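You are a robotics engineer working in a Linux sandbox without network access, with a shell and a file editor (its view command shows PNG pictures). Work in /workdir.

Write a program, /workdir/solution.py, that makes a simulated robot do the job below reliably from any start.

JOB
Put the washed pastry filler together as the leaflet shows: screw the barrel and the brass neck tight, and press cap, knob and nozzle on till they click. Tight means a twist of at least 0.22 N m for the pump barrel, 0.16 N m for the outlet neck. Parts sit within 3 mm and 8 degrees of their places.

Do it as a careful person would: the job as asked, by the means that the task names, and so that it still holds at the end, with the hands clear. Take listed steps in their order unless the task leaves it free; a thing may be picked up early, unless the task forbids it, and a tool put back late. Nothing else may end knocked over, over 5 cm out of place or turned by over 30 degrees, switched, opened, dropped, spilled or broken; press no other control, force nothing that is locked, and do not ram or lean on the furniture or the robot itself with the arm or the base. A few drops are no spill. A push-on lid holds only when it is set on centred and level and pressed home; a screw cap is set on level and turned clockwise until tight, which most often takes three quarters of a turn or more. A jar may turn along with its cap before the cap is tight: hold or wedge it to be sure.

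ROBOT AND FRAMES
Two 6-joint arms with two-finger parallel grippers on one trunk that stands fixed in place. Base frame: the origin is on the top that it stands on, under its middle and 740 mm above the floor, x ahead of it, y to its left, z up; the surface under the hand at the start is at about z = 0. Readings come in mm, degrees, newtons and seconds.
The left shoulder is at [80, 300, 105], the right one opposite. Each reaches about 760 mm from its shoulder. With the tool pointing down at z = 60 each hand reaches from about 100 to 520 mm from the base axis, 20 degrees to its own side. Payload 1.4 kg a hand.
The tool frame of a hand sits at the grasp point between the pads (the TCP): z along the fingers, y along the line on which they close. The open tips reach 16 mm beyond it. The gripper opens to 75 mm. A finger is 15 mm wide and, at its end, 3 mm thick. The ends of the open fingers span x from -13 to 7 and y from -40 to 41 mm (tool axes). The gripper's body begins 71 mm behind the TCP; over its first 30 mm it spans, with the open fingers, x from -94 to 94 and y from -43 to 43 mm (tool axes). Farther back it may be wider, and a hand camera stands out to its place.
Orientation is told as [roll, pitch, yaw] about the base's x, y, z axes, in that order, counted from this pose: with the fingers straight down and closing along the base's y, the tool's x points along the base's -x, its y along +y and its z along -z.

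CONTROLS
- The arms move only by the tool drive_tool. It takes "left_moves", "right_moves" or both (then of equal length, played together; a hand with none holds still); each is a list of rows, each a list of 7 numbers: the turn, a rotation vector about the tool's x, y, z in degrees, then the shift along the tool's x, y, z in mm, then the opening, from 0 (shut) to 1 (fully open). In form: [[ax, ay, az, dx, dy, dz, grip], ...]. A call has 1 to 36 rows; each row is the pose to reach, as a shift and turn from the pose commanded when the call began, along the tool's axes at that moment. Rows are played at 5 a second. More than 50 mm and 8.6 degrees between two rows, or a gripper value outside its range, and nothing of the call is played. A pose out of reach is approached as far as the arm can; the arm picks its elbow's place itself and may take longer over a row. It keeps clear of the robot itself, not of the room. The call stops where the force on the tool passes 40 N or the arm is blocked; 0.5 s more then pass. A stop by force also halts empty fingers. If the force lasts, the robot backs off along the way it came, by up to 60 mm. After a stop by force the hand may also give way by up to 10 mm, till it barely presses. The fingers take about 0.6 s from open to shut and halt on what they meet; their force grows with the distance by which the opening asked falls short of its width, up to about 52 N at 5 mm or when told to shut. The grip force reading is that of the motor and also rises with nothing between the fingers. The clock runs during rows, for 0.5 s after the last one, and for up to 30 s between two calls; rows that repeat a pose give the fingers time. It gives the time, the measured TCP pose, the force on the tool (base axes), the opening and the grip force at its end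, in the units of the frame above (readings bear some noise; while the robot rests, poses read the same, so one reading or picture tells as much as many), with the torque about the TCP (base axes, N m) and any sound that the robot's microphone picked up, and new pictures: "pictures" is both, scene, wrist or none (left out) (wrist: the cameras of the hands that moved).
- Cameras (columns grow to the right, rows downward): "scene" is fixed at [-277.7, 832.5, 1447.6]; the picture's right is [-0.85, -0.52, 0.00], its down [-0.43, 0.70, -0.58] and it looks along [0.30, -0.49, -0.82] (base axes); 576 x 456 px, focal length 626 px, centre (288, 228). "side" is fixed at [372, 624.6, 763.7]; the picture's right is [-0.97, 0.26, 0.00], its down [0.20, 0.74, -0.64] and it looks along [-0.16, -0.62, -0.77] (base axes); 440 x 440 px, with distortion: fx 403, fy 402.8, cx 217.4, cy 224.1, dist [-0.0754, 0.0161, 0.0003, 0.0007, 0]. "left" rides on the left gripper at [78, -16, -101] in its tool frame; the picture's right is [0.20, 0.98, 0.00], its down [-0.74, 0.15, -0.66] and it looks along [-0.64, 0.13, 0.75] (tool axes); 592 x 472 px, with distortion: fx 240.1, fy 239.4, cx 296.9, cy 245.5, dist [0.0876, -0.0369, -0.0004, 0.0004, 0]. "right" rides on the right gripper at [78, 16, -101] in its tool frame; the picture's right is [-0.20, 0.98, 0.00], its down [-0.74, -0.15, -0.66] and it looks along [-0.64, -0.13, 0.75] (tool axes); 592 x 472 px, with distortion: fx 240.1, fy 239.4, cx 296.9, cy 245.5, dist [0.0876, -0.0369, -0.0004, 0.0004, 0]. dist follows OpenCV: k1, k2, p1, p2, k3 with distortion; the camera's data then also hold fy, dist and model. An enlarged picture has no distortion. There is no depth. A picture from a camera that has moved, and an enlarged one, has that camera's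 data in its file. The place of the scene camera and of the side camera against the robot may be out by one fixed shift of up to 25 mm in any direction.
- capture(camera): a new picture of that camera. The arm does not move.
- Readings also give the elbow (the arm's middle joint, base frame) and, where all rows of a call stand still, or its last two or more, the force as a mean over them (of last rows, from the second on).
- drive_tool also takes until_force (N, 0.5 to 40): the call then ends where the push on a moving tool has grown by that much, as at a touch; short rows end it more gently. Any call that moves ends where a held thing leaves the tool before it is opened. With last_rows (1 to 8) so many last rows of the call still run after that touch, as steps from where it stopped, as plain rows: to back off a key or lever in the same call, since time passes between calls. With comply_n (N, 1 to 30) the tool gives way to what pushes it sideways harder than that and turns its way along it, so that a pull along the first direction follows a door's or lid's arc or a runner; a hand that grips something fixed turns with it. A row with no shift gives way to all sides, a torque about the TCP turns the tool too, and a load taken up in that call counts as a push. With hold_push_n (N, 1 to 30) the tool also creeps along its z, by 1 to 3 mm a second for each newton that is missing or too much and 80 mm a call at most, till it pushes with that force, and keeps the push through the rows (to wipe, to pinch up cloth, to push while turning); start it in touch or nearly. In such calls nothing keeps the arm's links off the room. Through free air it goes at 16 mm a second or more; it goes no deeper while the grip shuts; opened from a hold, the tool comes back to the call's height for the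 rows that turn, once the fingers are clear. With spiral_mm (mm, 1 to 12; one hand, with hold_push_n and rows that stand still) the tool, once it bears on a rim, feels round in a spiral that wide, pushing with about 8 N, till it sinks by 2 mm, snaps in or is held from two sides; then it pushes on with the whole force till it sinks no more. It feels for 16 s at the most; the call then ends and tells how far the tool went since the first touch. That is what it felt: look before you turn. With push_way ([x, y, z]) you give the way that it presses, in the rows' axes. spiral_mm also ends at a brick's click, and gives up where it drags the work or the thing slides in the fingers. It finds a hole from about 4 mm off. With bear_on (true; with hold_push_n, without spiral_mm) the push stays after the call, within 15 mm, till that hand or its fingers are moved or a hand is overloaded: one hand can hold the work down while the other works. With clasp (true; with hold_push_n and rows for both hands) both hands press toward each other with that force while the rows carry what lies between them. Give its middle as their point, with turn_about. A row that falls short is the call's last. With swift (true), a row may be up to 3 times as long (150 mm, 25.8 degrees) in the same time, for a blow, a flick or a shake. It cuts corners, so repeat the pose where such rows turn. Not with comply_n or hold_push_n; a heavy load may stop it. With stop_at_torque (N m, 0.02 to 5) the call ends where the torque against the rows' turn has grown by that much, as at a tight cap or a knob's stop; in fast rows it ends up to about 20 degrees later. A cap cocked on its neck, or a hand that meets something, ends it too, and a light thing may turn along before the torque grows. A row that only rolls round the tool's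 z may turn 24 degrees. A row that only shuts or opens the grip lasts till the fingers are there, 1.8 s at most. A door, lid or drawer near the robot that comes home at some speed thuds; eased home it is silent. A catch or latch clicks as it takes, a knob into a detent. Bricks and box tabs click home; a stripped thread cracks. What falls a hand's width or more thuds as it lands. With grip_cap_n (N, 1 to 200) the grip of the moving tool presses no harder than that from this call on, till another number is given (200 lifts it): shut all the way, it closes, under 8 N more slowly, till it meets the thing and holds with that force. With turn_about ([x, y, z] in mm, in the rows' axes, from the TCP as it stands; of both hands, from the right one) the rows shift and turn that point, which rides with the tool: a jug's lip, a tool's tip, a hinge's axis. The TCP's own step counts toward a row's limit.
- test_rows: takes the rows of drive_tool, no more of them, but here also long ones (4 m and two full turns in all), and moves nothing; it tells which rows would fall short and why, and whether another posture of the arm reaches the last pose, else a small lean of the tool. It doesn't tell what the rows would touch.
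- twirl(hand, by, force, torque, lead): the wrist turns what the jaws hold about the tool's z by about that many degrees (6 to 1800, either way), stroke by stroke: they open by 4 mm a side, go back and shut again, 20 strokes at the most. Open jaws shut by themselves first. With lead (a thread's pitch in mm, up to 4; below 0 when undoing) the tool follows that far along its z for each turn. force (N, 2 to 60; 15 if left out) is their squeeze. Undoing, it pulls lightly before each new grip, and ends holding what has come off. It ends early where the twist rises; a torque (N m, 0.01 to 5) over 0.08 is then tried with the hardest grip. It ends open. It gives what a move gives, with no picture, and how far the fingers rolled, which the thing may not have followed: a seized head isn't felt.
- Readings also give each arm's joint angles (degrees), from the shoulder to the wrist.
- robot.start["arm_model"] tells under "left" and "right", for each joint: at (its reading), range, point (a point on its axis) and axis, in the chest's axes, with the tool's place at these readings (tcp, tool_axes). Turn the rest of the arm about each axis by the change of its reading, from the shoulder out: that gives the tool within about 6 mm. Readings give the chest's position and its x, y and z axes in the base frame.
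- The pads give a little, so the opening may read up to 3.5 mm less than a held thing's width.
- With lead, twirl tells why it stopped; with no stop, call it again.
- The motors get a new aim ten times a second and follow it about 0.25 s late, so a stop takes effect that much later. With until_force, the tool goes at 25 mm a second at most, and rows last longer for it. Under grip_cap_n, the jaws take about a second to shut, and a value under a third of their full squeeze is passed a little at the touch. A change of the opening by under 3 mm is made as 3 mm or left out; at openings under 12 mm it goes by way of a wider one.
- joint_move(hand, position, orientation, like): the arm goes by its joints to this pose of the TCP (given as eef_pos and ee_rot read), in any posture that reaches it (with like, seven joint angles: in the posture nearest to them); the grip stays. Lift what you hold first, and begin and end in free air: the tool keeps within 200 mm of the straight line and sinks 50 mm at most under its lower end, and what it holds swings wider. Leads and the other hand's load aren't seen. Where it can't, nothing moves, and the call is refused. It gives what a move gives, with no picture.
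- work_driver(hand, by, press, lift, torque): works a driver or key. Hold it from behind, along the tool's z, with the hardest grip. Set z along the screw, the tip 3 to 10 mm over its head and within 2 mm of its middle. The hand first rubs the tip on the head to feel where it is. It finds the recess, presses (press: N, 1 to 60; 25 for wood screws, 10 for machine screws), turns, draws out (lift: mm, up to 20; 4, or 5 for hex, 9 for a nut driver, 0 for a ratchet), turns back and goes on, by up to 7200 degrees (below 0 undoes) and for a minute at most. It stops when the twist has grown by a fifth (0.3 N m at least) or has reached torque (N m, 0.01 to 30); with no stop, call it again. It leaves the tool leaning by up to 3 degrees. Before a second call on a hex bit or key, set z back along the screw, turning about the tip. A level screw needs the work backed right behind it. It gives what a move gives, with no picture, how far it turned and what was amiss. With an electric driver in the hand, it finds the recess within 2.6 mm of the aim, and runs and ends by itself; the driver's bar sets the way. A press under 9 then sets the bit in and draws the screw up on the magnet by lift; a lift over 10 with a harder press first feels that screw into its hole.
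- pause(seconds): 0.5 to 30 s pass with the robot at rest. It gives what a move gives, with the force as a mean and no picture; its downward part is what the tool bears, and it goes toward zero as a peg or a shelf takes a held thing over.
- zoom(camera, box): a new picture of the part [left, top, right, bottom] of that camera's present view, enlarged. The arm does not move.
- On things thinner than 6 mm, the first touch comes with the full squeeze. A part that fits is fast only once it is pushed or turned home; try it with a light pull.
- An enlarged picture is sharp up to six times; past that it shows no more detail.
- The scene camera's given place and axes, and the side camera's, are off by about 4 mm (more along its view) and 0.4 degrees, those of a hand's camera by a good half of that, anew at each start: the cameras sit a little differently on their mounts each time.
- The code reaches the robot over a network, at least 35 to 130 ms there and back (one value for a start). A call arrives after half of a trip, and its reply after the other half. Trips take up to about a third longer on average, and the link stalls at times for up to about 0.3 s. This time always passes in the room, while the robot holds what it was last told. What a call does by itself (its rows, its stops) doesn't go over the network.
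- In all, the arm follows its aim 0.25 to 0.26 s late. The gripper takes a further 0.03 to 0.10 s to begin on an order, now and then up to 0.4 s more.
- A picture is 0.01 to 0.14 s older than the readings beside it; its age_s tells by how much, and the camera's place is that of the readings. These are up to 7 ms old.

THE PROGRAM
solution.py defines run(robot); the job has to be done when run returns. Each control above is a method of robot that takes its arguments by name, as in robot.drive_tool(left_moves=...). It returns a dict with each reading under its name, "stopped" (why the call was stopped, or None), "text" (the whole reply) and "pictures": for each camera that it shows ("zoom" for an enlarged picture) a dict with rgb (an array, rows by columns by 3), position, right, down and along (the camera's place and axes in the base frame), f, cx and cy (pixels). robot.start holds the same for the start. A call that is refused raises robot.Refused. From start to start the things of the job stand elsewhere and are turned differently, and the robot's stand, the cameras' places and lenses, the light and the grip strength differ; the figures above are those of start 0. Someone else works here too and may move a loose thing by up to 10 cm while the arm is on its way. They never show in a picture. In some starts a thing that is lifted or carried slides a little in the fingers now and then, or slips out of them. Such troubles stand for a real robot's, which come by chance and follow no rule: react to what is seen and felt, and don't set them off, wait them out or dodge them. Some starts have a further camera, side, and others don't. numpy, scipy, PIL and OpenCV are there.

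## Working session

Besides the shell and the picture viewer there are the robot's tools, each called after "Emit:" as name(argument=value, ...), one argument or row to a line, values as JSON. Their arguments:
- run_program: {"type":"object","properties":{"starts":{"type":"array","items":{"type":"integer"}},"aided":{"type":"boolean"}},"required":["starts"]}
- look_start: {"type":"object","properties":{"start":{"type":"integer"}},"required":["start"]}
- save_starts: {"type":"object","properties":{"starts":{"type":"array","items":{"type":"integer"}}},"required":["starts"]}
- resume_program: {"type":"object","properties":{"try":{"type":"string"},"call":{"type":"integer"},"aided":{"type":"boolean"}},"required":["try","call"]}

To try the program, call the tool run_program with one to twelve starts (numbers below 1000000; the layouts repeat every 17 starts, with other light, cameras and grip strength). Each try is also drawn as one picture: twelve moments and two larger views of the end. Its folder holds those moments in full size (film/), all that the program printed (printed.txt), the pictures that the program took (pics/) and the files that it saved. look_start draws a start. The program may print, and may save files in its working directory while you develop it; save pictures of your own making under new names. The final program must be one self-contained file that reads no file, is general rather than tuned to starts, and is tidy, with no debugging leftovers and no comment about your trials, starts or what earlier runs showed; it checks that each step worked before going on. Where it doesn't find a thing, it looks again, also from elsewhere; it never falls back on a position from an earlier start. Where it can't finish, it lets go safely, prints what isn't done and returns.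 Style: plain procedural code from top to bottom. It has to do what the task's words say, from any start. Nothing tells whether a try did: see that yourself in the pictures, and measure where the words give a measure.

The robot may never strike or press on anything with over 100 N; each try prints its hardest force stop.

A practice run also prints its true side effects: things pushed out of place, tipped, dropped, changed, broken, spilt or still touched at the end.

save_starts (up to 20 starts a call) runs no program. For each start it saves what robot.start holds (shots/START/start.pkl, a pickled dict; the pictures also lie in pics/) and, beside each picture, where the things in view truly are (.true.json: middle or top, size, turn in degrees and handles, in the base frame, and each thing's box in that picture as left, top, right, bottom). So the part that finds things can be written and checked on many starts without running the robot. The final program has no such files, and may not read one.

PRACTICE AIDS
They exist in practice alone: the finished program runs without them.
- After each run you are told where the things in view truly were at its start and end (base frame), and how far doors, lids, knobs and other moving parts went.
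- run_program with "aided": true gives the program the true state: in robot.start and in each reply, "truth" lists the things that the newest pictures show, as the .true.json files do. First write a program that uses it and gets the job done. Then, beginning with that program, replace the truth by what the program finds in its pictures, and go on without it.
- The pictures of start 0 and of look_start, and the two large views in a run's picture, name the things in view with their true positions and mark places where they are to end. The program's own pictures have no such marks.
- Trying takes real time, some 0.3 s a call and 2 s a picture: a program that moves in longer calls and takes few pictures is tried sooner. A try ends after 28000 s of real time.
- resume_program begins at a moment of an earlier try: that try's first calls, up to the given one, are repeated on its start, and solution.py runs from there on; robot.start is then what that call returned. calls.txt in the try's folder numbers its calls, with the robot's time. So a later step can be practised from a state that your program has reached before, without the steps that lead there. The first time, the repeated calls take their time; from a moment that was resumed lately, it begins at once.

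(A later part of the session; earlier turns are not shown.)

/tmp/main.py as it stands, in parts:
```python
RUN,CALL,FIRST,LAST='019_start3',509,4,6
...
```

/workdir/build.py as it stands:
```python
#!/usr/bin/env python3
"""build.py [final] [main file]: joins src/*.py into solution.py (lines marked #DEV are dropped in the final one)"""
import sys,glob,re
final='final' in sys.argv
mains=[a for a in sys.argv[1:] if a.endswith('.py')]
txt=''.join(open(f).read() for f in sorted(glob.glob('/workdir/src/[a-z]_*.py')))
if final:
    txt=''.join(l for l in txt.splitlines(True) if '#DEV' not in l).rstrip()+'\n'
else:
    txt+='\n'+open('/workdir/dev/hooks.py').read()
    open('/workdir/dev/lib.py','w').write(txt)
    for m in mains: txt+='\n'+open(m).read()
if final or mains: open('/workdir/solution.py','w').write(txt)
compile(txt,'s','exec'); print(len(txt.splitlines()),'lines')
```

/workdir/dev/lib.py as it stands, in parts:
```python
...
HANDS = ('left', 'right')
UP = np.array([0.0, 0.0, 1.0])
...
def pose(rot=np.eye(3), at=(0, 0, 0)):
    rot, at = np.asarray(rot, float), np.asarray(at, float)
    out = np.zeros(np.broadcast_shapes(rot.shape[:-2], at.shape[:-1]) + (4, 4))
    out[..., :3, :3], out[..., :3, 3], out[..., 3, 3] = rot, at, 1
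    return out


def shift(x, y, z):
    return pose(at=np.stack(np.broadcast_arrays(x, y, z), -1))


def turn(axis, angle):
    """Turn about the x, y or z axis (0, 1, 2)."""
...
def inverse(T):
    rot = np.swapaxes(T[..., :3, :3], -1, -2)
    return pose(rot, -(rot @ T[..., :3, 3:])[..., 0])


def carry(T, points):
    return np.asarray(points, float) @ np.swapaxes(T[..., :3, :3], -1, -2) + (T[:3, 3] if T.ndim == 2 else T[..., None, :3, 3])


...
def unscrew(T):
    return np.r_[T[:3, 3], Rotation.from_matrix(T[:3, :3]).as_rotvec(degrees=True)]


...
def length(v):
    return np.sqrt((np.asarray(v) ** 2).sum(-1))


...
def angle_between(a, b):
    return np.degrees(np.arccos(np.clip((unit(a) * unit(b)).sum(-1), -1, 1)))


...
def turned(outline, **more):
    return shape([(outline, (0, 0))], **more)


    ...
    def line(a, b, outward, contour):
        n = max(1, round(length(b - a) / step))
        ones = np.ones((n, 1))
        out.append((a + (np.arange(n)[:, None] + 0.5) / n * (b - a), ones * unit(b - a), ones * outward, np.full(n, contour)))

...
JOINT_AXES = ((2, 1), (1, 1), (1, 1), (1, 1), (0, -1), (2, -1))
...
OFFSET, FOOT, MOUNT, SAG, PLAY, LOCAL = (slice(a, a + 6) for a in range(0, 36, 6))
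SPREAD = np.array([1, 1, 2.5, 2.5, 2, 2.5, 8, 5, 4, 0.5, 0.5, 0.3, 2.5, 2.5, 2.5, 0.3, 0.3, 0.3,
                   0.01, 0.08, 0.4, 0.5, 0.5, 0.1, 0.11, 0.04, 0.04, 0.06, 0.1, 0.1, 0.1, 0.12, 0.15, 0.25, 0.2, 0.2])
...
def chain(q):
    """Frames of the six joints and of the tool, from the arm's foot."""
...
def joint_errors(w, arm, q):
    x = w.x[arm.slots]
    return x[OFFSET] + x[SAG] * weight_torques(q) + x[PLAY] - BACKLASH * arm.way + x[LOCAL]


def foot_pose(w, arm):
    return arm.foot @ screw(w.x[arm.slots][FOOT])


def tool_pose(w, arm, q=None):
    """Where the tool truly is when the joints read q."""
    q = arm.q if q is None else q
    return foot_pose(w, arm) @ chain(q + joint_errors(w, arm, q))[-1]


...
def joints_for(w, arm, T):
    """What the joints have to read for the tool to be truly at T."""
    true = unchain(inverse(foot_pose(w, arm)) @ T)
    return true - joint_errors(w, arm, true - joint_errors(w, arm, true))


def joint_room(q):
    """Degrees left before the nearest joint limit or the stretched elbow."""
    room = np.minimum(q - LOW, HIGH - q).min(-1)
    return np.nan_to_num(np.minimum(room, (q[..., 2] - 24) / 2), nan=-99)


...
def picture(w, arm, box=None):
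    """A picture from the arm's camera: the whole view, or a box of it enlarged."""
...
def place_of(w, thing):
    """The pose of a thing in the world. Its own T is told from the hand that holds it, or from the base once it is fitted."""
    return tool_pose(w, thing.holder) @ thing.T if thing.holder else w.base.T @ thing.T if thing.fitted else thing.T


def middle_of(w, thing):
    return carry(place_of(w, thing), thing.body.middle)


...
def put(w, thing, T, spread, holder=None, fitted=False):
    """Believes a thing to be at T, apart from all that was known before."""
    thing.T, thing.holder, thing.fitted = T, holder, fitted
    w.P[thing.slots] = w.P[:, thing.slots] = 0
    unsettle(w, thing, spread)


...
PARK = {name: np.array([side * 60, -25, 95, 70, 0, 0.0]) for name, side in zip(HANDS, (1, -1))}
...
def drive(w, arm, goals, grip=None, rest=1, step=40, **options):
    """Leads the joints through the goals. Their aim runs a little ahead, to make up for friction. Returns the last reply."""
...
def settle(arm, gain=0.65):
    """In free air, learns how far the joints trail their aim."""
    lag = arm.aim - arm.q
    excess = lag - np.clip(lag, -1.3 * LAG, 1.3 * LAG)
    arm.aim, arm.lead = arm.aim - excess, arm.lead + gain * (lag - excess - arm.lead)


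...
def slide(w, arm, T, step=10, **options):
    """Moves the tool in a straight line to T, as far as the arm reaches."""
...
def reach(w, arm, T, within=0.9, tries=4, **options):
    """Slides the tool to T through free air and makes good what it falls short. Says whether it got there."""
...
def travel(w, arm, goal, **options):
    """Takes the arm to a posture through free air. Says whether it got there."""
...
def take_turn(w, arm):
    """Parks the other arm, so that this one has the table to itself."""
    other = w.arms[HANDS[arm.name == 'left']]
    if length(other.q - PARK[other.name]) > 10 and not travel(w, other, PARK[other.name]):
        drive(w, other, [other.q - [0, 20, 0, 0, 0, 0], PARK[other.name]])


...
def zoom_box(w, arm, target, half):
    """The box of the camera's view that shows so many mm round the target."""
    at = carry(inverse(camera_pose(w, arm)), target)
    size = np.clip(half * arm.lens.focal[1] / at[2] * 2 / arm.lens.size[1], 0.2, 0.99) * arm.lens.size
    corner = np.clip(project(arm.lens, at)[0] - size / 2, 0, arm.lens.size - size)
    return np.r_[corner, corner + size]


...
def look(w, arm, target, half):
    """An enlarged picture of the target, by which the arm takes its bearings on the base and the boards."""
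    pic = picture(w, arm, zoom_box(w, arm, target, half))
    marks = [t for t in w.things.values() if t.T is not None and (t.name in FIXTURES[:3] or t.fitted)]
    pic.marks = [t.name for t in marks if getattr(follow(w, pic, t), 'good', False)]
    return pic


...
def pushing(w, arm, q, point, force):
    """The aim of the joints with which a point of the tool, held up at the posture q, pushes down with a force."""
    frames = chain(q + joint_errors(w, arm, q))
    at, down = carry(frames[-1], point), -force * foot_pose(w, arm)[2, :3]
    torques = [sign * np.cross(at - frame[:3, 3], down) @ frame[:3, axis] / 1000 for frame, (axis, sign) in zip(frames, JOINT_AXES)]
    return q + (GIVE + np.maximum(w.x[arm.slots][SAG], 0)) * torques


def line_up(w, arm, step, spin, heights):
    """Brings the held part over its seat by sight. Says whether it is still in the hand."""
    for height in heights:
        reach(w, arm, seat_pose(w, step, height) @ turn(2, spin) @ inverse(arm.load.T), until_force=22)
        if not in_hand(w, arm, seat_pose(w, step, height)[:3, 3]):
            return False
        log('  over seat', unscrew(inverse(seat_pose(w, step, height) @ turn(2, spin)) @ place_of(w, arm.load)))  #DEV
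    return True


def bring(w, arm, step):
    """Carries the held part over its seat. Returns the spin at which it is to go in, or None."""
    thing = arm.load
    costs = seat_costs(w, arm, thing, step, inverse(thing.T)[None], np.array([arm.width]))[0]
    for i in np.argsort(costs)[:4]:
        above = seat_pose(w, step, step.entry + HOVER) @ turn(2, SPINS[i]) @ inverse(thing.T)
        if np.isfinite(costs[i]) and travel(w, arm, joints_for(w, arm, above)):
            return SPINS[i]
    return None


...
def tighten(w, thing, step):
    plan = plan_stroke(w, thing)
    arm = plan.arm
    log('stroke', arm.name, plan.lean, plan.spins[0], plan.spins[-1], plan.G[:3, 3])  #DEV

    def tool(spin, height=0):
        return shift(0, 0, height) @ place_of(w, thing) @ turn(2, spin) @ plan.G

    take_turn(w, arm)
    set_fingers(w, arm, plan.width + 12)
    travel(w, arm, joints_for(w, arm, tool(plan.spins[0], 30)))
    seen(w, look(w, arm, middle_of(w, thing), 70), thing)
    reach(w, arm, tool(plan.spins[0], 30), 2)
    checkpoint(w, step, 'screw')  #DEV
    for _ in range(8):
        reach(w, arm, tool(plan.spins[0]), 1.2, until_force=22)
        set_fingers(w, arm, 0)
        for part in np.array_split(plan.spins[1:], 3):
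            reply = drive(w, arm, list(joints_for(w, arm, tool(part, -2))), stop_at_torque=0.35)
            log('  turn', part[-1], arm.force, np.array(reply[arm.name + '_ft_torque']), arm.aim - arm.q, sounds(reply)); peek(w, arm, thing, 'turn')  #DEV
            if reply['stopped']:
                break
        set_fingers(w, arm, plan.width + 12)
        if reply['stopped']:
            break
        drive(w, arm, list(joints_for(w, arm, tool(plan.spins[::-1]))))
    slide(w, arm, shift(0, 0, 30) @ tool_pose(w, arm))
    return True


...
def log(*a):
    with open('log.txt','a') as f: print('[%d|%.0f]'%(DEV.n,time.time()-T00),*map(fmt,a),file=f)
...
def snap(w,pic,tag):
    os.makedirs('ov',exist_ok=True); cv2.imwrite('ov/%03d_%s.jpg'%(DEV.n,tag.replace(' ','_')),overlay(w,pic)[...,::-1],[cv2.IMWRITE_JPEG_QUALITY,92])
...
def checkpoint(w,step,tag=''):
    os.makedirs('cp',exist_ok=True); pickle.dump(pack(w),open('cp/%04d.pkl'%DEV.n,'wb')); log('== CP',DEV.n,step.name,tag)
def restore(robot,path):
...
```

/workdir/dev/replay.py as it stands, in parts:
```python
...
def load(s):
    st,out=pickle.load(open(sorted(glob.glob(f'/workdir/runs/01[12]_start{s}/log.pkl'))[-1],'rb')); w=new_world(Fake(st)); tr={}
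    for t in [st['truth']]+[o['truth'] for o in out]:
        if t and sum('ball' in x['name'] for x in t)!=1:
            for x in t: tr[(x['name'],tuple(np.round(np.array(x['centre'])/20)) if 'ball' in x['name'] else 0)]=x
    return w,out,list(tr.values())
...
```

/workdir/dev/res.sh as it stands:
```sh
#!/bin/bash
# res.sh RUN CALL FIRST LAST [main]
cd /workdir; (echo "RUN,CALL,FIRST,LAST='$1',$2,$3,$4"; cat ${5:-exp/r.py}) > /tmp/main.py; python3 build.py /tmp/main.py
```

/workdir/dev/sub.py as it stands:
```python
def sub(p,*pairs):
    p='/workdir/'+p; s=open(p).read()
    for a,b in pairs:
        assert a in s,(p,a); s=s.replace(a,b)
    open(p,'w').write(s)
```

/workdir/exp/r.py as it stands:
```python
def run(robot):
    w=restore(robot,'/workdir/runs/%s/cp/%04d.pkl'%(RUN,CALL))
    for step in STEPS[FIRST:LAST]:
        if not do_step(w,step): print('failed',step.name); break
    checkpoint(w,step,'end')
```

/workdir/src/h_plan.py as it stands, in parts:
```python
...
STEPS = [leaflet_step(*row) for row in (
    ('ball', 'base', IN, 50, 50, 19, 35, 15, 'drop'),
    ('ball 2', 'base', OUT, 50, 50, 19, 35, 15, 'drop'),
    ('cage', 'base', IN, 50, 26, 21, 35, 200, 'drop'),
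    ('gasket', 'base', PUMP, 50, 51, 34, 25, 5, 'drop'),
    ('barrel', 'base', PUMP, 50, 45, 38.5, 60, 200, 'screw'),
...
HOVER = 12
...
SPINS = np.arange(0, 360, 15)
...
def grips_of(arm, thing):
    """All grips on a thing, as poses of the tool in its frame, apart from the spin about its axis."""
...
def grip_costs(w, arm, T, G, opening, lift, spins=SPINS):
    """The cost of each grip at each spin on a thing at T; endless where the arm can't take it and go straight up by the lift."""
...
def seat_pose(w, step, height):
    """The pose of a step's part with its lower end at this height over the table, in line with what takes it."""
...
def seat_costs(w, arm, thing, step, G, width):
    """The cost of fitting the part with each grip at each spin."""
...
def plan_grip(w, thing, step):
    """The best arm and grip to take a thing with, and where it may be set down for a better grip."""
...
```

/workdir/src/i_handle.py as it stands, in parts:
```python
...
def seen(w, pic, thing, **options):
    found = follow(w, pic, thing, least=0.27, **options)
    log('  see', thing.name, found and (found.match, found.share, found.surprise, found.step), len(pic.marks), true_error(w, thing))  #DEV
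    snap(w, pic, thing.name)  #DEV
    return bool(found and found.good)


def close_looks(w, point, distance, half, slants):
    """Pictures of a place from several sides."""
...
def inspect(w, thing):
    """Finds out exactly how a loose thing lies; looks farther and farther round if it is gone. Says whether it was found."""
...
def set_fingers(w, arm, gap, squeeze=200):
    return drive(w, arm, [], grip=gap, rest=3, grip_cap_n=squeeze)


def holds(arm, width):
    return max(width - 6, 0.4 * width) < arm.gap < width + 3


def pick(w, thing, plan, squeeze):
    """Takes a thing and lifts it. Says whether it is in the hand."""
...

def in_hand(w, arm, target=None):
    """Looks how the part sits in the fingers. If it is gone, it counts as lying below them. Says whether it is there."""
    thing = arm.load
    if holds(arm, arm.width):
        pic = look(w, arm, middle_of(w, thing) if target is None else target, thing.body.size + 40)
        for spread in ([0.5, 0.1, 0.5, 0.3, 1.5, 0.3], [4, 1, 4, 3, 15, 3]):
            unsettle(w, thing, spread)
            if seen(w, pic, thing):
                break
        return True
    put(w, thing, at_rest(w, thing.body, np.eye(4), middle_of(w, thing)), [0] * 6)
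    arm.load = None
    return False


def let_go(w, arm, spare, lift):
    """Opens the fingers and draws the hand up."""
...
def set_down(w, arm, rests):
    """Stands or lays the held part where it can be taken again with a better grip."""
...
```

```bash
cd /workdir && cat > src/j_fit.py <<'EOF'
# ---------------------------------------------------------------- fitting

# Degrees by which the joints yield to each N m.
GIVE = np.array([0.18, 0.14, 0.17, 1.4, 1.5, 6.0])


def pushing(w, arm, q, point, force):
    """The aim of the joints with which a point of the tool, held up at the posture q, pushes down with a force."""
    frames = chain(q + joint_errors(w, arm, q))
    at, down = carry(frames[-1], point), -force * foot_pose(w, arm)[2, :3]
    torques = [sign * np.cross(at - frame[:3, 3], down) @ frame[:3, axis] / 1000 for frame, (axis, sign) in zip(frames, JOINT_AXES)]
    return q + (GIVE + np.maximum(w.x[arm.slots][SAG], 0)) * torques


def bring(w, arm, step):
    """Carries the held part over its seat. Returns the spin at which it is to go in, or None."""
    thing = arm.load
    costs = seat_costs(w, arm, thing, step, inverse(thing.T)[None], np.array([arm.width]))[0]
    for i in np.argsort(costs)[:4]:
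        above = seat_pose(w, step, step.entry + HOVER) @ turn(2, SPINS[i]) @ inverse(thing.T)
        if np.isfinite(costs[i]) and travel(w, arm, joints_for(w, arm, above)):
            return SPINS[i]
    return None


def line_up(w, arm, step, spin, heights):
    """Brings the held part just over its seat by sight. Says whether it is still in the hand."""
    for height in heights:
        reach(w, arm, seat_pose(w, step, step.entry + height) @ turn(2, spin) @ inverse(arm.load.T), 1.5, until_force=22)
        if not in_hand(w, arm, seat_pose(w, step, step.entry)[:3, 3]):
            return False
        log('  over seat', unscrew(inverse(seat_pose(w, step, step.entry + height) @ turn(2, spin)) @ place_of(w, arm.load)))  #DEV
    reach(w, arm, seat_pose(w, step, step.entry + 2) @ turn(2, spin) @ inverse(arm.load.T), 0.7)
    return True


def guide(w, arm, seat, offsets, **options):
    """Leads the held part through these offsets from its pose at the seat, as far as the arm reaches."""
    tools = pose(at=offsets) @ seat @ inverse(arm.load.T)
    return drive(w, arm, list(takewhile(lambda goal: joint_room(goal) > -1.5, joints_for(w, arm, tools))), **options)


def height_under_load(w, arm):
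    """Looks how high the held part's lower end is while it bears on something and the arm bends."""
    loosen(w, arm, 4)
    height = place_of(w, arm.load)[2, 3] if in_hand(w, arm, place_of(w, arm.load)[:3, 3]) else np.inf
    log('  height', height, arm.force, w.x[arm.slots][PLAY])  #DEV
    loosen(w, arm, 1)
    return height


def feel_in(w, arm, step, spin):
    """Lowers the held part past the rim of its seat, circling on the rim if it catches. Says whether it went in."""
    seat, down = seat_pose(w, step, step.entry) @ turn(2, spin), np.outer(np.linspace(0, -7, 5), UP)
    circles = [(r * np.cos(1.05 * i), r * np.sin(1.05 * i), -2.3) for i, r in enumerate(np.r_[0, np.linspace(1, 4, 20), 2, 0])]
    for path in (down, np.r_[circles, down[2:]]):
        if arm.load:
            guide(w, arm, seat, path)
            log('  probe', len(path), place_of(w, arm.load)[2, 3] - step.entry)  #DEV
            if height_under_load(w, arm) < step.entry - 2.5:
                return True
    return False


def sounds(reply):  #DEV
    return [line for line in reply['text'].splitlines() if not line.startswith(('left', 'right', 'chest', 'time'))]  #DEV


def peek(w, arm, thing, tag):  #DEV
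    pic = picture(w, arm, zoom_box(w, arm, middle_of(w, thing), 70)); snap(w, pic, tag)  #DEV
    log('  true', tag, TRUE.get(thing.kind), TRUE.get(thing.kind, {}).get('foot_top_z'))  #DEV


def press(w, arm, seat):
    """Pushes the held part straight down, harder and harder, until it clicks."""
    thing = arm.load
    q, point = joints_for(w, arm, seat @ inverse(thing.T)), carry(thing.T, thing.body.middle)
    for force in (5, 10, 15, 20, 25, 30):
        reply = drive(w, arm, [pushing(w, arm, q, point, force)], rest=2)
        log('  press', force, arm.force, place_of(w, thing)[2, 3], sounds(reply), [k for k in reply if 'left' not in k and 'right' not in k]); peek(w, arm, thing, 'press')  #DEV
    drive(w, arm, [q], rest=2)


def insert(w, arm, step, spin):
    """Puts the held part into its seat and lets it go. Says whether it went in."""
    thing = arm.load
    for heights in ((HOVER, 4), (4,), (4,), (HOVER, 4), (4,)):
        if not (arm.load and line_up(w, arm, step, spin, heights)):
            return False
        checkpoint(w, step, 'held %d' % spin)  #DEV
        if step.release >= step.entry or feel_in(w, arm, step, spin):
            break
    else:
        return False
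    seat = seat_pose(w, step, step.release) @ turn(2, spin)
    guide(w, arm, seat, np.outer(np.r_[np.arange(0, step.entry - 8 - step.release, 4)[:0:-1], 0], UP), until_force=16)
    log('  down', place_of(w, thing)[2, 3], arm.force, sounds(DEV.last)); peek(w, arm, thing, 'in')  #DEV
    if step.finish == 'press':
        press(w, arm, seat)
    let_go(w, arm, 10, max(25, thing.body.high[2] + 18 - inverse(thing.T)[2, 3]))
    put(w, thing, inverse(w.base.T) @ seat_pose(w, step, step.home) @ turn(2, spin), [0.5, 0.5, 2, 1, 1, 5], fitted=True)
    return True


def plan_stroke(w, thing, T):
    """The arm, the grip and the spins with which a part at T is best turned."""
    kept, thing.T, best = thing.T, None, (np.inf, None)
    for arm in w.arms.values():
        grips = grips_of(arm, thing)
        ok = grips.final & (np.abs(grips.lean) < 40)
        G, width = grips.G[ok], grips.width[ok]
        turning = grip_costs(w, arm, T, G, width + 12, 0)
        costs = grip_costs(w, arm, T, G, width + 12, 40) + (grips.cost + 0.2 * np.abs(grips.lean))[ok, None]
        for count in range(2, 11):
            worst = np.max([np.roll(turning, k, -1) for k in range(count + 1)], 0) + costs + 70 / count
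            g, s = np.unravel_index(worst.argmin(), worst.shape)
            best = min(best, (worst[g, s], Bag(arm=arm, G=turn(2, SPINS[s]) @ G[g], width=width[g], stroke=15 * count)), key=lambda pair: pair[0])
    thing.T = kept
    return best[1]


def tighten(w, thing, step):
    """Turns a seated part clockwise, stroke by stroke, until it bears a twist well over the one asked. Says whether it does."""
    plan = plan_stroke(w, thing, seat_pose(w, step, step.home))
    if not plan:
        return False
    arm, snug, tight = plan.arm, False, False
    log('stroke', arm.name, angle_between(-plan.G[:3, 2], UP), plan.stroke, plan.G[:3, 3])  #DEV

    def tool(angle, height):
        return seat_pose(w, step, step.home + height) @ turn(2, -angle) @ plan.G

    take_turn(w, arm)
    set_fingers(w, arm, plan.width + 12)
    if not travel(w, arm, joints_for(w, arm, tool(0, 40))):
        return False
    for heights in ((40, 18), (0,)):
        seen(w, look(w, arm, middle_of(w, thing), 70), thing)
        for height in heights:
            reach(w, arm, tool(0, height), 0.9 + height / 20, until_force=22)
    checkpoint(w, step, 'screw')  #DEV
    for _ in range(2200 // plan.stroke):
        set_fingers(w, arm, 0)
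        if not holds(arm, plan.width):
            break
        angles = np.arange(2, 31, 2) if snug else np.arange(7.5, plan.stroke + 1, 7.5)
        reply = drive(w, arm, list(joints_for(w, arm, tool(angles, -1.5))), stop_at_torque=0.5 if snug else 0.1)
        log('  turn', snug, arm.gap, arm.force, np.array(reply[arm.name + '_ft_torque']), arm.aim - arm.q)  #DEV
        felt = 'torque' in (reply['stopped'] or '')
        snug, tight = felt, snug and felt
        set_fingers(w, arm, plan.width + 12)
        done = np.argmin(length(joints_for(w, arm, tool(angles, 0)) - arm.q))
        drive(w, arm, list(joints_for(w, arm, tool(np.r_[np.arange(angles[done], 0, -7.5), 0], 0))))
        settle(arm)
        if tight:
            break
    set_fingers(w, arm, plan.width + 12)
    slide(w, arm, tool(0, 40))
    return tight


def check(w, thing, step):
    seen(w, look(w, w.arms[HANDS[length(w.arms['left'].q - PARK['left']) < 10]], middle_of(w, thing), 70), thing)  #DEV
    for pic in close_looks(w, middle_of(w, thing), 170, 70, (5,) if step.home < 35 else (40,)):
        seen(w, pic, thing)
    log('  true', place_of(w, thing)[2, 3], TRUE.get(thing.kind), TRUE.get(thing.kind, {}).get('foot_top_z'))  #DEV
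    return True


def do_step(w, step):
    thing = w.things[step.name]
    for _ in range(6):
        checkpoint(w, step)  #DEV
        if not inspect(w, thing):
            return False
        plan = plan_grip(w, thing, step)
        if not plan:
            return False
        if not pick(w, thing, plan, step.squeeze):
            continue
        spin = bring(w, plan.arm, step) if plan.direct else None
        if spin is None:
            if not set_down(w, plan.arm, plan.rests):
                return False
        elif insert(w, plan.arm, step, spin) and check(w, thing, step):
            return step.finish != 'screw' or tighten(w, thing, step) and check(w, thing, step)
        elif plan.arm.load:
            return False
    return False


EOF
python3 - <<'EOF'
import sys; sys.path.insert(0,'dev')
from sub import sub
sub('src/i_handle.py',
('''def in_hand(w, arm, target=None):''','''def loosen(w, arm, times):
    """Forgets the play of the joints, and takes it to be so many times as wide as usual."""
    slots = arm.slots[PLAY]
    w.x[slots] = w.P[slots] = w.P[:, slots] = 0
    w.P[slots, slots] = np.maximum(SPREAD[PLAY], 0.12 * (times - 1)) ** 2


def in_hand(w, arm, target=None):'''))
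sub('src/i_handle.py',
('''def loosen(w, arm, times):
    """Forgets the play of the joints, and takes it to be so many times as wide as usual."""''','''def loosen(w, arm, degrees):
    """Forgets the play of the joints, and takes it to be at least so wide."""'''),
("0.12 * (times - 1)","degrees"))
sub('src/j_fit.py',("loosen(w, arm, 4)","loosen(w, arm, 0.45)"),("loosen(w, arm, 1)","loosen(w, arm, 0)"))
EOF
cat > exp/e10.py <<'EOF'
def run(robot):
    w=restore(robot,'/workdir/runs/%s/cp/%04d.pkl'%(RUN,CALL))
    arm=w.arms['left']
    set_fingers(w,arm,52); slide(w,arm,shift(0,0,40)@tool_pose(w,arm))
    for step in STEPS[4:6]:
        put(w,w.things[step.name],inverse(w.base.T)@seat_pose(w,step,step.home),[.3,.3,.5,.5,.5,5],fitted=True)
    log('tight',tighten(w,w.things['barrel'],STEPS[4]))
    for step in STEPS[FIRST:LAST]:
        try:
            ok=do_step(w,step)
        except robot.Refused as e:
            log('REFUSED',e); ok=False
        log('RESULT',step.name,ok)
        if not ok:
            for a in w.arms.values():
                if a.load: checkpoint(w,step,'end'); return
    checkpoint(w,step,'end')
EOF
dev/res.sh 020_start3 592 6 13 exp/e10.py
```

```text
1690 lines
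```

Emit:
resume_program(
  try="020_start3",
  call=592,
  aided=true,
)

```text
start 3: the program crashed; ended at 980 s after 55 calls; force stops 0; side effects: none; picture: runs/021_start3/film.png
truly, at the start (base frame, mm): valve ball middle [265.0, 204.0, 27.0], turned -91.0 degrees; valve ball middle [266.0, 254.0, 27.0], turned -91.0 degrees; valve cage middle [313.0, 277.0, 35.0], turned 78.0 degrees; hopper middle [412.0, 204.0, 56.0], turned -117.0 degrees; hopper cover middle [411.0, 354.0, 27.0], turned 151.0 degrees; gasket middle [325.0, 213.0, 23.0], turned -91.0 degrees; piston middle [457.0, -182.0, 70.0], turned 178.0 degrees; drip collar middle [250.0, -373.0, 15.0], turned -76.0 degrees; pump barrel middle [387.0, -151.0, 32.0], turned 109.0 degrees; barrel cap middle [213.0, -281.0, 17.0], turned 16.0 degrees; plunger knob middle [411.0, -329.0, 25.0], turned -33.0 degrees; outlet neck middle [213.0, -123.0, 16.0], turned -20.0 degrees; nozzle middle [440.0, -235.0, 23.0], turned -104.0 degrees; hopper board middle [351.0, 273.0, 12.0], turned -91.0 degrees; pump board middle [340.0, -255.0, 11.0], turned -90.0 degrees; pastry filler base middle [345.0, 15.0, 25.0], turned -90.0 degrees
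truly, at the end (base frame, mm): valve cage middle [345.0, 93.0, 44.0], turned -30.0 degrees; hopper middle [412.0, 204.0, 56.0], turned -117.0 degrees; hopper cover middle [411.0, 354.0, 27.0], turned 151.0 degrees; piston middle [344.0, 3.0, 96.0], turned -152.0 degrees; drip collar middle [250.0, -373.0, 15.0], turned -76.0 degrees; pump barrel middle [345.0, 3.0, 76.0], turned 176.0 degrees; barrel cap middle [213.0, -281.0, 17.0], turned 16.0 degrees; plunger knob middle [411.0, -329.0, 25.0], turned -33.0 degrees; outlet neck middle [345.0, -69.0, 62.0], turned -135.0 degrees; nozzle middle [440.0, -235.0, 23.0], turned -104.0 degrees; pastry filler base middle [345.0, 15.0, 25.0], turned -90.0 degrees; filler leaflet middle [601.0, 23.0, 133.0], turned -89.0 degrees; pump board middle [340.0, -255.0, 11.0], turned -90.0 degrees; hopper board middle [351.0, 273.0, 12.0], turned -91.0 degrees
Traceback (most recent call last):
  File "solution.py", line 1683, in run
    ok=do_step(w,step)
  File "solution.py", line 1585, in do_step
    elif insert(w, plan.arm, step, spin) and check(w, thing, step):
                                             ~~~~~^^^^^^^^^^^^^^^^
  File "solution.py", line 1563, in check
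    seen(w, look(w, w.arms[HANDS[length(w.arms['left'].q - PARK['left']) < 10]], middle_of(w, thing), 70), thing)  #DEV
                           ~~~~~^^^^^^^^^^^^^^^^^^^^^^^^^^^^^^^^^^^^^^^^^^^^^^
TypeError: tuple indices must be integers or slices, not numpy.bool
```

```bash
cd /workdir; grep -v reach runs/021_start3/log.txt | cut -c1-190; sed -i "s/HANDS\[length(w.arms\['left'\].q - PARK\['left'\]) < 10\]/HANDS[int(length(w.arms['left'].q - PARK['left']) < 10)]/" src/j_fit.py; ls runs/021_start3/ov runs/021_start3/cp
```

```text
[594|362] stroke left 10.00 135 [-0.0 -1.5 52.8]
[597|369]   see barrel (0.34 0.89 0.55 [0.05 -0.20 -0.28 -0.10 -0.20 -0.00]) 3 [-0.  -0.1 -0.1] tilt 0/0
[601|375]   see barrel (0.34 0.86 0.68 [0.03 -0.26 -0.01 -0.27 -0.20 -0.01]) 3 [-0.1 -0.1 -0.1] tilt 0/0
[605|383] == CP 605 barrel screw
[607|389] STOP drive_tool stopped in row 2 (left hand): the torque grew by the amount asked; the commanded pose is now the measured one
[607|389]   turn False 39.50 [-3.0 4.7 -0.7] [-0.10 0.01 -0.57] [-0.1 0.3 -0.1 0.3 0.7 1.0]
[611|400] STOP drive_tool stopped in row 4 (left hand): the torque grew by the amount asked; the commanded pose is now the measured one
[611|400]   turn True 39.30 [-4.9 6.9 0.2] [-0.51 -0.14 -0.14] [-0.11 0.29 0.17 -0.30 0.62 0.55]
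[615|411] tight True
[615|411] == CP 615 piston 
[620|430] inspect piston 0 0.54 [ 0.1  0.3 -1.1] tilt 0/0
[620|430] plan piston right lean -30 G [-2.4 0.0 104.1] first 7.99 last 5.81 onward 5.81 0
[623|438]   see piston (0.52 1 0.17 [0.67 -0.07 0.57 0.11 -0.14 -0.01]) 0 [ 0.2  0.5 -0.8] tilt 0/0
[628|446]   see piston (0.47 1 0.62 [-0.53 0.14 0.24 -0.08 0.13 -0.00]) 1 [-0.   0.2 -0.7] tilt 0/0
[630|450]   close piston [-0.35 -0.11 0.57 0.03 -0.24 -0.09]
[631|453]   gap 8.80 10
[633|458]   see piston (0.47 0.82 0.03 [0.40 -0.32 -0.05 -0.12 -0.30 0.04]) 0 [-0.1  1.3 -0.4] tilt 1/0
[637|472]   see piston (0.56 0.82 0.23 [-1.0 -0.1 0.0 -0.0 0.4 -0.0]) 4 [-0.2 -0.2  0.5] tilt 0/0
[637|472]   over seat [0.91 0.34 -0.26 -0.15 0.33 0.17]
[640|479]   see piston (0.61 0.82 0.02 [-0.11 -0.03 0.04 -0.02 -0.00 -0.01]) 4 [-0.  -0.5  1.2] tilt 0/0
[640|479]   over seat [-0.3 0.1 -1.5 -0.0 -0.1 0.2]
[641|482] == CP 641 piston held 120
[642|486]   probe 5 -6.71
[643|487]   see piston (0.65 0.69 0.08 [-0.20 -0.02 0.06 -0.06 0.09 -0.02]) 4 [0.  0.1 0.8] tilt 0/0
[643|487]   height 106.52 [4.5 4.7 2.1] [0.06 -0.02 0.09 0.00 0.03 0.03]
[644|500]   down 39.62 [2.3 2.0 3.5] ()
[645|502]   true in [344   3  97] yaw -152 tilt 0 (39.00 154.00)
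runs/021_start3/cp:
0605.pkl
0615.pkl
0641.pkl

runs/021_start3/ov:
597_barrel.jpg
601_barrel.jpg
620_piston_i0.jpg
620_piston_i1.jpg
623_piston.jpg
628_piston.jpg
633_piston.jpg
637_piston.jpg
640_piston.jpg
643_piston.jpg
645_in.jpg
```

```bash
cd /workdir && python3 - <<'EOF'
import sys; sys.path.insert(0,'dev')
from sub import sub
sub('src/j_fit.py',
('''        angles = np.arange(2, 31, 2) if snug else np.arange(7.5, plan.stroke + 1, 7.5)
        reply = drive(w, arm, list(joints_for(w, arm, tool(angles, -1.5))), stop_at_torque=0.5 if snug else 0.1)
        log('  turn', snug, arm.gap, arm.force, np.array(reply[arm.name + '_ft_torque']), arm.aim - arm.q)  #DEV
        felt = 'torque' in (reply['stopped'] or '')
        snug, tight = felt, snug and felt
''','''        angles = np.arange(5, min(plan.stroke, 45) + 1, 5) if snug else np.arange(7.5, plan.stroke + 1, 7.5)
        goals = list(joints_for(w, arm, tool(angles, -1.5)))
        if snug:
            tight, snug = any(drive(w, arm, [goal])[arm.name + '_ft_torque'][2] > FIRM_TWIST for goal in goals), False
        else:
            snug = bool(drive(w, arm, goals, stop_at_torque=0.1)['stopped'])
        log('  turn', snug, tight, arm.gap, arm.force, np.array(DEV.last[arm.name + '_ft_torque']), arm.aim - arm.q)  #DEV
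'''),
('''GIVE = np.array([0.18, 0.14, 0.17, 1.4, 1.5, 6.0])
''','''GIVE = np.array([0.18, 0.14, 0.17, 1.4, 1.5, 6.0])
# The twist in N m that counts as tight: the 0.22 that is asked, and room for the joints' friction in the reading.
FIRM_TWIST = 0.6
'''))
EOF
cat > exp/e10.py <<'EOF'
import traceback
def run(robot):
    w=restore(robot,'/workdir/runs/%s/cp/%04d.pkl'%(RUN,CALL))
    for step in STEPS[FIRST:LAST]:
        try:
            held=[a for a in w.arms.values() if a.load]
            if held: ok=insert(w,held[0],step,SPIN) and check(w,w.things[step.name],step)
            else: ok=do_step(w,step)
        except Exception as e:
            log('CRASH',traceback.format_exc()); ok=False
        log('RESULT',step.name,ok)
        if not ok and any(a.load for a in w.arms.values()): break
    checkpoint(w,step,'end')
EOF
sed -i 's/^import traceback/import traceback; SPIN=120/' exp/e10.py; dev/res.sh 021_start3 641 6 13 exp/e10.py
```

```text
1690 lines
```

Emit:
resume_program(
  try="021_start3",
  call=641,
  aided=true,
)

```text
start 3: the program ran to its end; ended at 1327 s after 269 calls; force stops 0; side effects: none; picture: runs/022_start3/film.png
truly, at the start (base frame, mm): valve ball middle [265.0, 204.0, 27.0], turned -91.0 degrees; valve ball middle [266.0, 254.0, 27.0], turned -91.0 degrees; valve cage middle [313.0, 277.0, 35.0], turned 78.0 degrees; hopper middle [412.0, 204.0, 56.0], turned -117.0 degrees; hopper cover middle [411.0, 354.0, 27.0], turned 151.0 degrees; gasket middle [325.0, 213.0, 23.0], turned -91.0 degrees; piston middle [457.0, -182.0, 70.0], turned 178.0 degrees; drip collar middle [250.0, -373.0, 15.0], turned -76.0 degrees; pump barrel middle [387.0, -151.0, 32.0], turned 109.0 degrees; barrel cap middle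 [213.0, -281.0, 17.0], turned 16.0 degrees; plunger knob middle [411.0, -329.0, 25.0], turned -33.0 degrees; outlet neck middle [213.0, -123.0, 16.0], turned -20.0 degrees; nozzle middle [440.0, -235.0, 23.0], turned -104.0 degrees; hopper board middle [351.0, 273.0, 12.0], turned -91.0 degrees; pump board middle [340.0, -255.0, 11.0], turned -90.0 degrees; pastry filler base middle [345.0, 15.0, 25.0], turned -90.0 degrees
truly, at the end (base frame, mm): valve cage middle [344.0, 93.0, 44.0], turned -30.0 degrees; hopper middle [346.0, 93.0, 83.0], turned -148.0 degrees; hopper cover middle [345.0, 94.0, 135.0], turned 121.0 degrees; piston middle [345.0, 3.0, 96.0], turned -152.0 degrees; drip collar middle [344.0, -69.0, 79.0], turned 102.0 degrees; pump barrel middle [345.0, 3.0, 76.0], turned 176.0 degrees; barrel cap middle [345.0, 3.0, 112.0], turned 179.0 degrees; plunger knob middle [345.0, 3.0, 154.0], turned -34.0 degrees; outlet neck middle [345.0, -69.0, 62.0], turned -135.0 degrees; nozzle middle [345.0, -69.0, 100.0], turned -110.0 degrees; pastry filler base middle [345.0, 15.0, 25.0], turned -90.0 degrees; hopper board middle [351.0, 273.0, 12.0], turned -91.0 degrees; filler leaflet middle [601.0, 23.0, 133.0], turned -89.0 degrees; pump board middle [340.0, -255.0, 11.0], turned -90.0 degrees
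```

```bash
cd /workdir; grep -v "reach\|true press" runs/022_start3/log.txt | cut -c1-175 | sed 's/ (time_s.*//; s/see \([a-z]*\) (\([0-9.]*\) \([0-9.]*\) \([0-9.]*\) \[[^]]*\])/see \1 \2 \3 \4/'
```

```text
[644|123]   see piston 0.55 0.82 0.01 4 [-0.3  0.4  0.9] tilt 0/0
[644|123]   over seat [-0.17 0.68 0.09 0.15 -0.10 -0.06]
[647|132]   see piston 0.56 0.82 0.03 4 [-0.1  0.2  0.7] tilt 0/0
[647|132]   over seat [-0.6 0.6 -1.0 0.1 0.1 -0.1]
[650|139] == CP 650 piston held 120
[651|144]   probe 5 -8.29
[652|146]   see piston 0.60 0.69 0.06 4 [ 0.7 -0.1  1.2] tilt 0/0
[652|146]   height 104.90 [3.7 5.2 2.3] [0.05 0.05 0.00 0.00 0.02 -0.07]
[653|159]   down 40.45 [2.1 4.0 3.7] ()
[654|161]   true in [345   4  97] yaw -152 tilt 0 (39.00 154.00)
[657|168]   see piston 0.46 0.40 0.01 5 [ 0.3 -0.5  1. ] tilt 0/0
[660|181]   see piston 0.42 0.40 0.55 2 [-0.1 -0.2  0.9] tilt 0/0
[660|181]   true 39.63 [345   3  96] yaw -152 tilt 0 (39.00 154.00)
[660|181] RESULT piston True
[660|181] == CP 660 cap 
[665|197] inspect cap 0 0.68 [-0.4 -0.2  0.3] tilt 24/25
[665|197] plan cap right lean 30 G [4.6 0.0 18.0] first 13.35 last 8.41 onward 8.41 0
[668|205]   see cap 0.77 1 6.17 1 [ 0.3 -3.5  0.1] tilt 24/25
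[671|211]   see cap 0.77 1 0.30 0 [ 0.3 -3.5  0.3] tilt 25/25
[672|213]   close cap [-0.3 -0.3 1.2 0.4 -0.0 0.2]
[673|216]   gap 46.80 49
[675|222]   see cap 0.74 0.88 0.08 1 [-0.3 -3.4 -1. ] tilt 25/25
[678|239]   see cap 0.58 0.88 0.18 4 [1.  0.8 0.1] tilt 0/1
[678|239]   over seat [0.6 -1.6 -0.1 0.1 -0.3 0.2]
[682|246]   see cap 0.66 0.88 0.02 4 [0.1 0.8 0.1] tilt 0/1
[682|246]   over seat [-0.81 -0.90 -0.09 -0.18 0.40 0.17]
[686|256] == CP 686 cap held 255
[687|262]   probe 5 -8.44
[688|264]   see cap 0.67 0.74 0.01 4 [-0.1  0.4 -0.1] tilt 0/1
[688|264]   height 135.72 [0.9 4.4 1.3] [0.04 0.04 -0.11 0.04 -0.02 -0.01]
[689|273]   down 104.64 [0.2 1.2 3.0] ()
[690|275]   true in [344   3 114] yaw 180 tilt 1 (105.00 122.00)
[691|280]   press 5 [-2.8 -3.1 6.4] 102.90 () (stopped text time_s chest position chest axes truth pictures)
[693|287]   press 10 [-3.6 1.4 11.9] 101.17 (heard: snap) (stopped text time_s chest position chest axes heard truth pictures)
[695|294]   press 15 [-4.4 -1.8 15.5] 100.38 () (stopped text time_s chest position chest axes truth pictures)
[697|301]   press 20 [-5.6 -1.1 20.8] 99.37 () (stopped text time_s chest position chest axes truth pictures)
[699|308]   press 25 [-5.4 -0.0 22.4] 95.58 () (stopped text time_s chest position chest axes truth pictures)
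[701|315]   press 30 [-4.4 3.3 25.8] 93.60 () (stopped text time_s chest position chest axes truth pictures)
[706|330]   see cap 0.84 0.84 0.19 4 [ 0.1  0.1 -0.1] tilt 1/0
[709|349]   see cap 0.66 0.85 0.24 4 [0.1 0.2 0.1] tilt 0/0
[709|349]   true 103.95 [345   3 112] yaw 179 tilt 0 (104.00 120.00)
[709|349] RESULT cap True
[709|349] == CP 709 knob 
[714|368] inspect knob 0 0.77 [-0.2  0.4 -0.9] tilt 0/0
[714|369] plan knob right lean -20 G [-4.7 0.0 23.0] first 11.56 last 5.20 onward 5.20 0
[717|378]   see knob 0.74 1 0.11 1 [-0.5  0.5 -0.9] tilt 0/0
[720|383]   see knob 0.64 0.95 0.40 1 [-0.5  0.4 -0.7] tilt 0/0
[721|385]   close knob [-0.04 -0.47 -0.13 0.09 0.10 -0.44]
[722|388]   gap 30.70 32
[724|394]   see knob 0.51 0.77 0.12 1 [-1.   1.5 -1.7] tilt 1/0
[727|405]   see knob 0.57 0.77 0.08 4 [-0.4  0.2 -0.4] tilt 1/1
[727|405]   over seat [-1.2 -1.1 -2.1 -0.6 0.5 0.1]
[730|411]   see knob 0.56 0.78 0.02 4 [-0.2  0.1  0.2] tilt 0/0
[730|411]   over seat [-0.16 -0.16 -0.53 -0.08 0.02 0.12]
[731|414] == CP 731 knob held 90
[732|418]   probe 5 -6.19
[733|420]   see knob 0.57 0.78 0.00 4 [-0.2  0.6 -0.3] tilt 0/0
[733|420]   height 147.98 [3.6 3.0 2.0] [0.03 0.01 -0.05 -0.00 -0.01 -0.02]
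[734|425]   down 142.31 [4.4 4.2 5.7] ()
[735|426]   true in [345   3 156] yaw -34 tilt 1 (143.00 168.00)
[736|432]   press 5 [1.1 0.9 8.8] 141.24 () (stopped text time_s chest position chest axes truth pictures)
[738|439]   press 10 [-2.3 -2.4 11.2] 140.39 () (stopped text time_s chest position chest axes truth pictures)
[740|447]   press 15 [-2.4 -2.6 17.4] 138.74 (heard: snap) (stopped text time_s chest position chest axes heard truth pictures)
[742|453]   press 20 [-1.9 -2.1 22.4] 137.23 () (stopped text time_s chest position chest axes truth pictures)
[744|459]   press 25 [-1.3 -0.9 24.3] 133.98 () (stopped text time_s chest position chest axes truth pictures)
[746|465]   press 30 [0.1 -0.4 28.2] 131.93 () (stopped text time_s chest position chest axes truth pictures)
[751|481]   see knob 0.75 1 0.02 5 [-0.3  0.4  0.7] tilt 0/0
[754|496]   see knob 0.77 1 0.35 5 [-0.5  0.4  0.8] tilt 0/0
[754|496]   true 142.10 [345   3 154] yaw -34 tilt 0 (142.00 167.00)
[754|496] RESULT knob True
[754|496] == CP 754 nozzle 
[759|512] inspect nozzle 0 0.80 [ 0.2 -1.4  1.7] tilt 89/90
[759|513] plan nozzle right lean 51 G [7.9 0.0 19.7] first 12.09 last 11.21 onward 11.21 0
[762|520]   see nozzle 0.70 1 0.10 1 [ 0.  -1.4  1.4] tilt 89/90
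[766|527]   see nozzle 0.59 1 0.30 1 [ 0.  -1.5  1.3] tilt 90/90
[769|532]   close nozzle [0.23 -0.52 0.51 0.17 -0.04 0.17]
[770|534]   gap 21.60 23
[772|540]   see nozzle 0.43 0.81 0.23 1 [-1.1 -0.8  0.8] tilt 91/91
[776|556]   see nozzle 0.41 0.80 0.09 1 [-0.3  0.3  1.4] tilt 1/1
[776|556]   over seat [-1.9 -0.4 -1.8 0.8 0.2 -0.5]
[778|562]   see nozzle 0.41 0.80 0.01 1 [0.4 0.7 1.3] tilt 0/0
[778|562]   over seat [-0.3 -0.3 2.0 0.5 -0.1 -0.4]
[781|572] == CP 781 nozzle held 195
[782|580]   probe 5 -2.88
[783|581]   see nozzle 0.41 0.80 0.01 1 [0.  1.3 1.2] tilt 1/1
[783|581]   height 82.48 [1.2 -3.8 6.2] [-0.24 0.03 -0.16 0.20 -0.11 -0.03]
[784|605]   probe 26 -1.14
[785|606]   see nozzle 0.40 0.80 0.01 1 [-0.1  1.1  1. ] tilt 2/2
[785|606]   height 84.22 [-1.3 -1.8 5.4] [-0.24 0.01 -0.13 0.19 -0.11 0.02]
[789|619]   see nozzle 0.41 0.80 0.01 1 [-0.2  0.8  2. ] tilt 0/0
[789|619]   over seat [-1.7 -0.3 0.7 -0.1 -0.1 -0.3]
[793|631] == CP 793 nozzle held 195
[794|636]   probe 5 -4.42
[795|638]   see nozzle 0.40 0.80 0.00 1 [0.1 0.4 1.7] tilt 1/1
[795|638]   height 80.94 [-0.5 -1.4 4.2] [-0.16 0.06 -0.19 0.22 -0.13 0.03]
[796|641]   down 78.60 [-1.0 -4.5 8.1] ()
[797|642]   true in [345 -70 106] yaw -110 tilt 2 (78.00 134.00)
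[798|647]   press 5 [1.9 -3.4 7.5] 76.48 () (stopped text time_s chest position chest axes truth pictures)
[800|654]   press 10 [-2.6 -2.6 9.5] 75.16 () (stopped text time_s chest position chest axes truth pictures)
[802|660]   press 15 [-0.4 -3.4 12.4] 73.81 () (stopped text time_s chest position chest axes truth pictures)
[804|667]   press 20 [1.2 0.2 11.3] 70.61 (heard: snap) (stopped text time_s chest position chest axes heard truth pictures)
[806|674]   press 25 [3.2 -1.2 16.5] 69.58 () (stopped text time_s chest position chest axes truth pictures)
[808|682]   press 30 [-0.5 -2.3 19.6] 68.60 () (stopped text time_s chest position chest axes truth pictures)
[813|695]   see nozzle 0.40 0.86 0.04 4 [ 0.2  0.2 -0.5] tilt 1/0
[815|702]   see nozzle 0.60 0.83 0.52 5 [ 0.1  0.1 -0.1] tilt 0/0
[815|702]   true 72.14 [345 -69 100] yaw -110 tilt 0 (72.00 127.00)
[815|702] RESULT nozzle True
[815|702] == CP 815 collar 
[819|714] inspect collar 0 0.77 [ 0.3  0.5 -0.5] tilt 19/18
[819|714] plan collar right lean -20 G [-3.3 0.0 13.2] first 10.48 last 6.45 onward 6.45 0
[822|721]   see collar 0.83 1 0.36 0 [ 0.1  0.8 -0.1] tilt 18/18
[825|726]   see collar 0.82 1 0.57 0 [-0.   0.7 -0.1] tilt 18/18
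[828|732]   close collar [0.3 0.3 1.0 0.1 -0.0 0.3]
[829|737]   gap 52.00 54
[831|742]   see collar 0.71 1 0.27 0 [0.5 0.7 0.2] tilt 19/18
[834|757]   see collar 0.65 1 0.08 2 [1.1 0.2 0.8] tilt 0/0
[834|757]   over seat [0.08 -0.28 0.55 -0.04 -0.08 0.44]
[838|766]   see collar 0.64 1 0.01 3 [1.1 0.1 0.9] tilt 0/0
[838|766]   over seat [0.1 -0.3 -1.4 0.2 0.1 -0.0]
[839|768] == CP 839 collar held 150
[840|773]   probe 5 -7.38
[841|774]   see collar 0.64 1 0.01 4 [1.1 0.6 1. ] tilt 0/0
[841|774]   height 120.28 [2.9 1.5 1.4] [-0.05 0.19 -0.27 0.12 -0.00 -0.11]
[842|783]   down 75.81 [1.0 -0.4 2.2] ()
[843|785]   true in [344 -68  82] yaw 102 tilt 0 (76.00 89.00)
[846|791]   see collar 0.77 0.89 0.12 4 [ 0.3  0.7 -0. ] tilt 0/0
[848|799]   see collar 0.81 0.97 0.48 4 [0.  0.7 0. ] tilt 0/0
[848|799]   true 72.24 [344 -69  79] yaw 102 tilt 0 (72.00 85.00)
[848|799] RESULT collar True
[848|799] == CP 848 hopper 
[853|815] inspect hopper 0 0.66 [-0.3  0.3 -0. ] tilt 0/0
[853|815] plan hopper left lean -30 G [-2.4 36.2 79.1] first 7.95 last 4.53 onward 4.53 0
[856|823]   see hopper 0.55 1 0.08 1 [0.  0.4 0. ] tilt 0/0
[859|829]   see hopper 0.46 1 0.28 1 [0.1 0.4 0.1] tilt 0/0
[860|832]   close hopper [1.0 0.1 0.6 0.3 0.1 0.3]
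[861|835]   gap 3.60 3.30
[863|841]   see hopper 0.41 1 5.03 2 [ 0.6  1.2 -0.8] tilt 4/4
[868|858]   see hopper 0.40 1 0.93 4 [ 0.1 -0.1  0.5] tilt 0/0
[868|858]   over seat [-0.5 0.8 1.3 0.1 -0.1 -0.1]
[870|862]   see hopper 0.39 1 0.18 4 [-0.5 -0.5  0.5] tilt 0/0
[870|862]   over seat [0.4 0.8 1.3 0.1 -0.2 -0.1]
[871|865] == CP 871 hopper held 60
[872|868]   probe 5 -7.50
[873|870]   see hopper 0.37 1 0.03 3 [-0.   0.1  0.8] tilt 0/0
[873|870]   height 42.62 [0.1 1.0 0.2] [-0.01 0.02 -0.07 0.08 -0.09 -0.16]
[874|873]   down 39.39 [0.00 0.10 0.60] ()
[875|874]   true in [345  92  83] yaw -147 tilt 0 (39.00 127.00)
[878|883]   see hopper 0.68 1 0.05 3 [-0.2 -0.7  0.7] tilt 0/0
[880|888]   see hopper 0.51 1 0.89 4 [-0.6 -1.   0.9] tilt 0/0
[880|888]   true 39.69 [346  93  83] yaw -148 tilt 0 (39.00 127.00)
[880|888] RESULT hopper True
[880|888] == CP 880 cover 
[884|898] inspect cover 0 0.85 [0.7 0.  0.4] tilt 0/0
[884|898] plan cover left lean -20 G [-4.7 0.0 31.0] first 11.43 last 4.16 onward 4.16 0
[887|905]   see cover 0.85 1 0.21 1 [0.3 0.3 0.2] tilt 0/0
[890|911]   see cover 0.84 0.97 0.53 1 [0.2 0.3 0.3] tilt 0/0
[891|913]   close cover [0.00 -0.78 0.62 0.07 -0.11 -0.00]
[892|916]   gap 16.60 18
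[894|922]   see cover 0.81 0.79 0.02 1 [0.4 0.5 0.5] tilt 0/0
[897|931]   see cover 0.70 0.79 0.02 5 [-0.5  0.   1.4] tilt 0/0
[897|931]   over seat [-0.07 -0.12 0.39 -0.02 -0.05 0.14]
[899|935]   see cover 0.69 0.79 0.00 5 [-0.2 -0.5  1.4] tilt 0/1
[899|935]   over seat [-1.1 0.3 -1.6 0.0 0.5 0.2]
[901|940] == CP 901 cover held 60
[902|944]   probe 5 -6.89
[903|946]   see cover 0.65 0.79 0.01 4 [-0.9 -0.2  1.3] tilt 0/0
[903|946]   height 121.37 [2.8 -1.6 6.2] [0.05 -0.04 -0.00 -0.00 0.05 0.00]
[904|950]   down 121.35 [4.0 -3.4 3.4] ()
[905|952]   true in [345  93 135] yaw 121 tilt 0 (120.00 150.00)
[908|959]   see cover 0.68 0.99 0.02 5 [0.2 0.1 1.2] tilt 0/0
[910|963]   see cover 0.71 1 0.11 4 [0.2 0.1 1.2] tilt 0/0
[910|963]   true 121.23 [345  94 135] yaw 121 tilt 0 (120.00 150.00)
[910|963] RESULT cover True
[910|963] == CP 910 cover end
```

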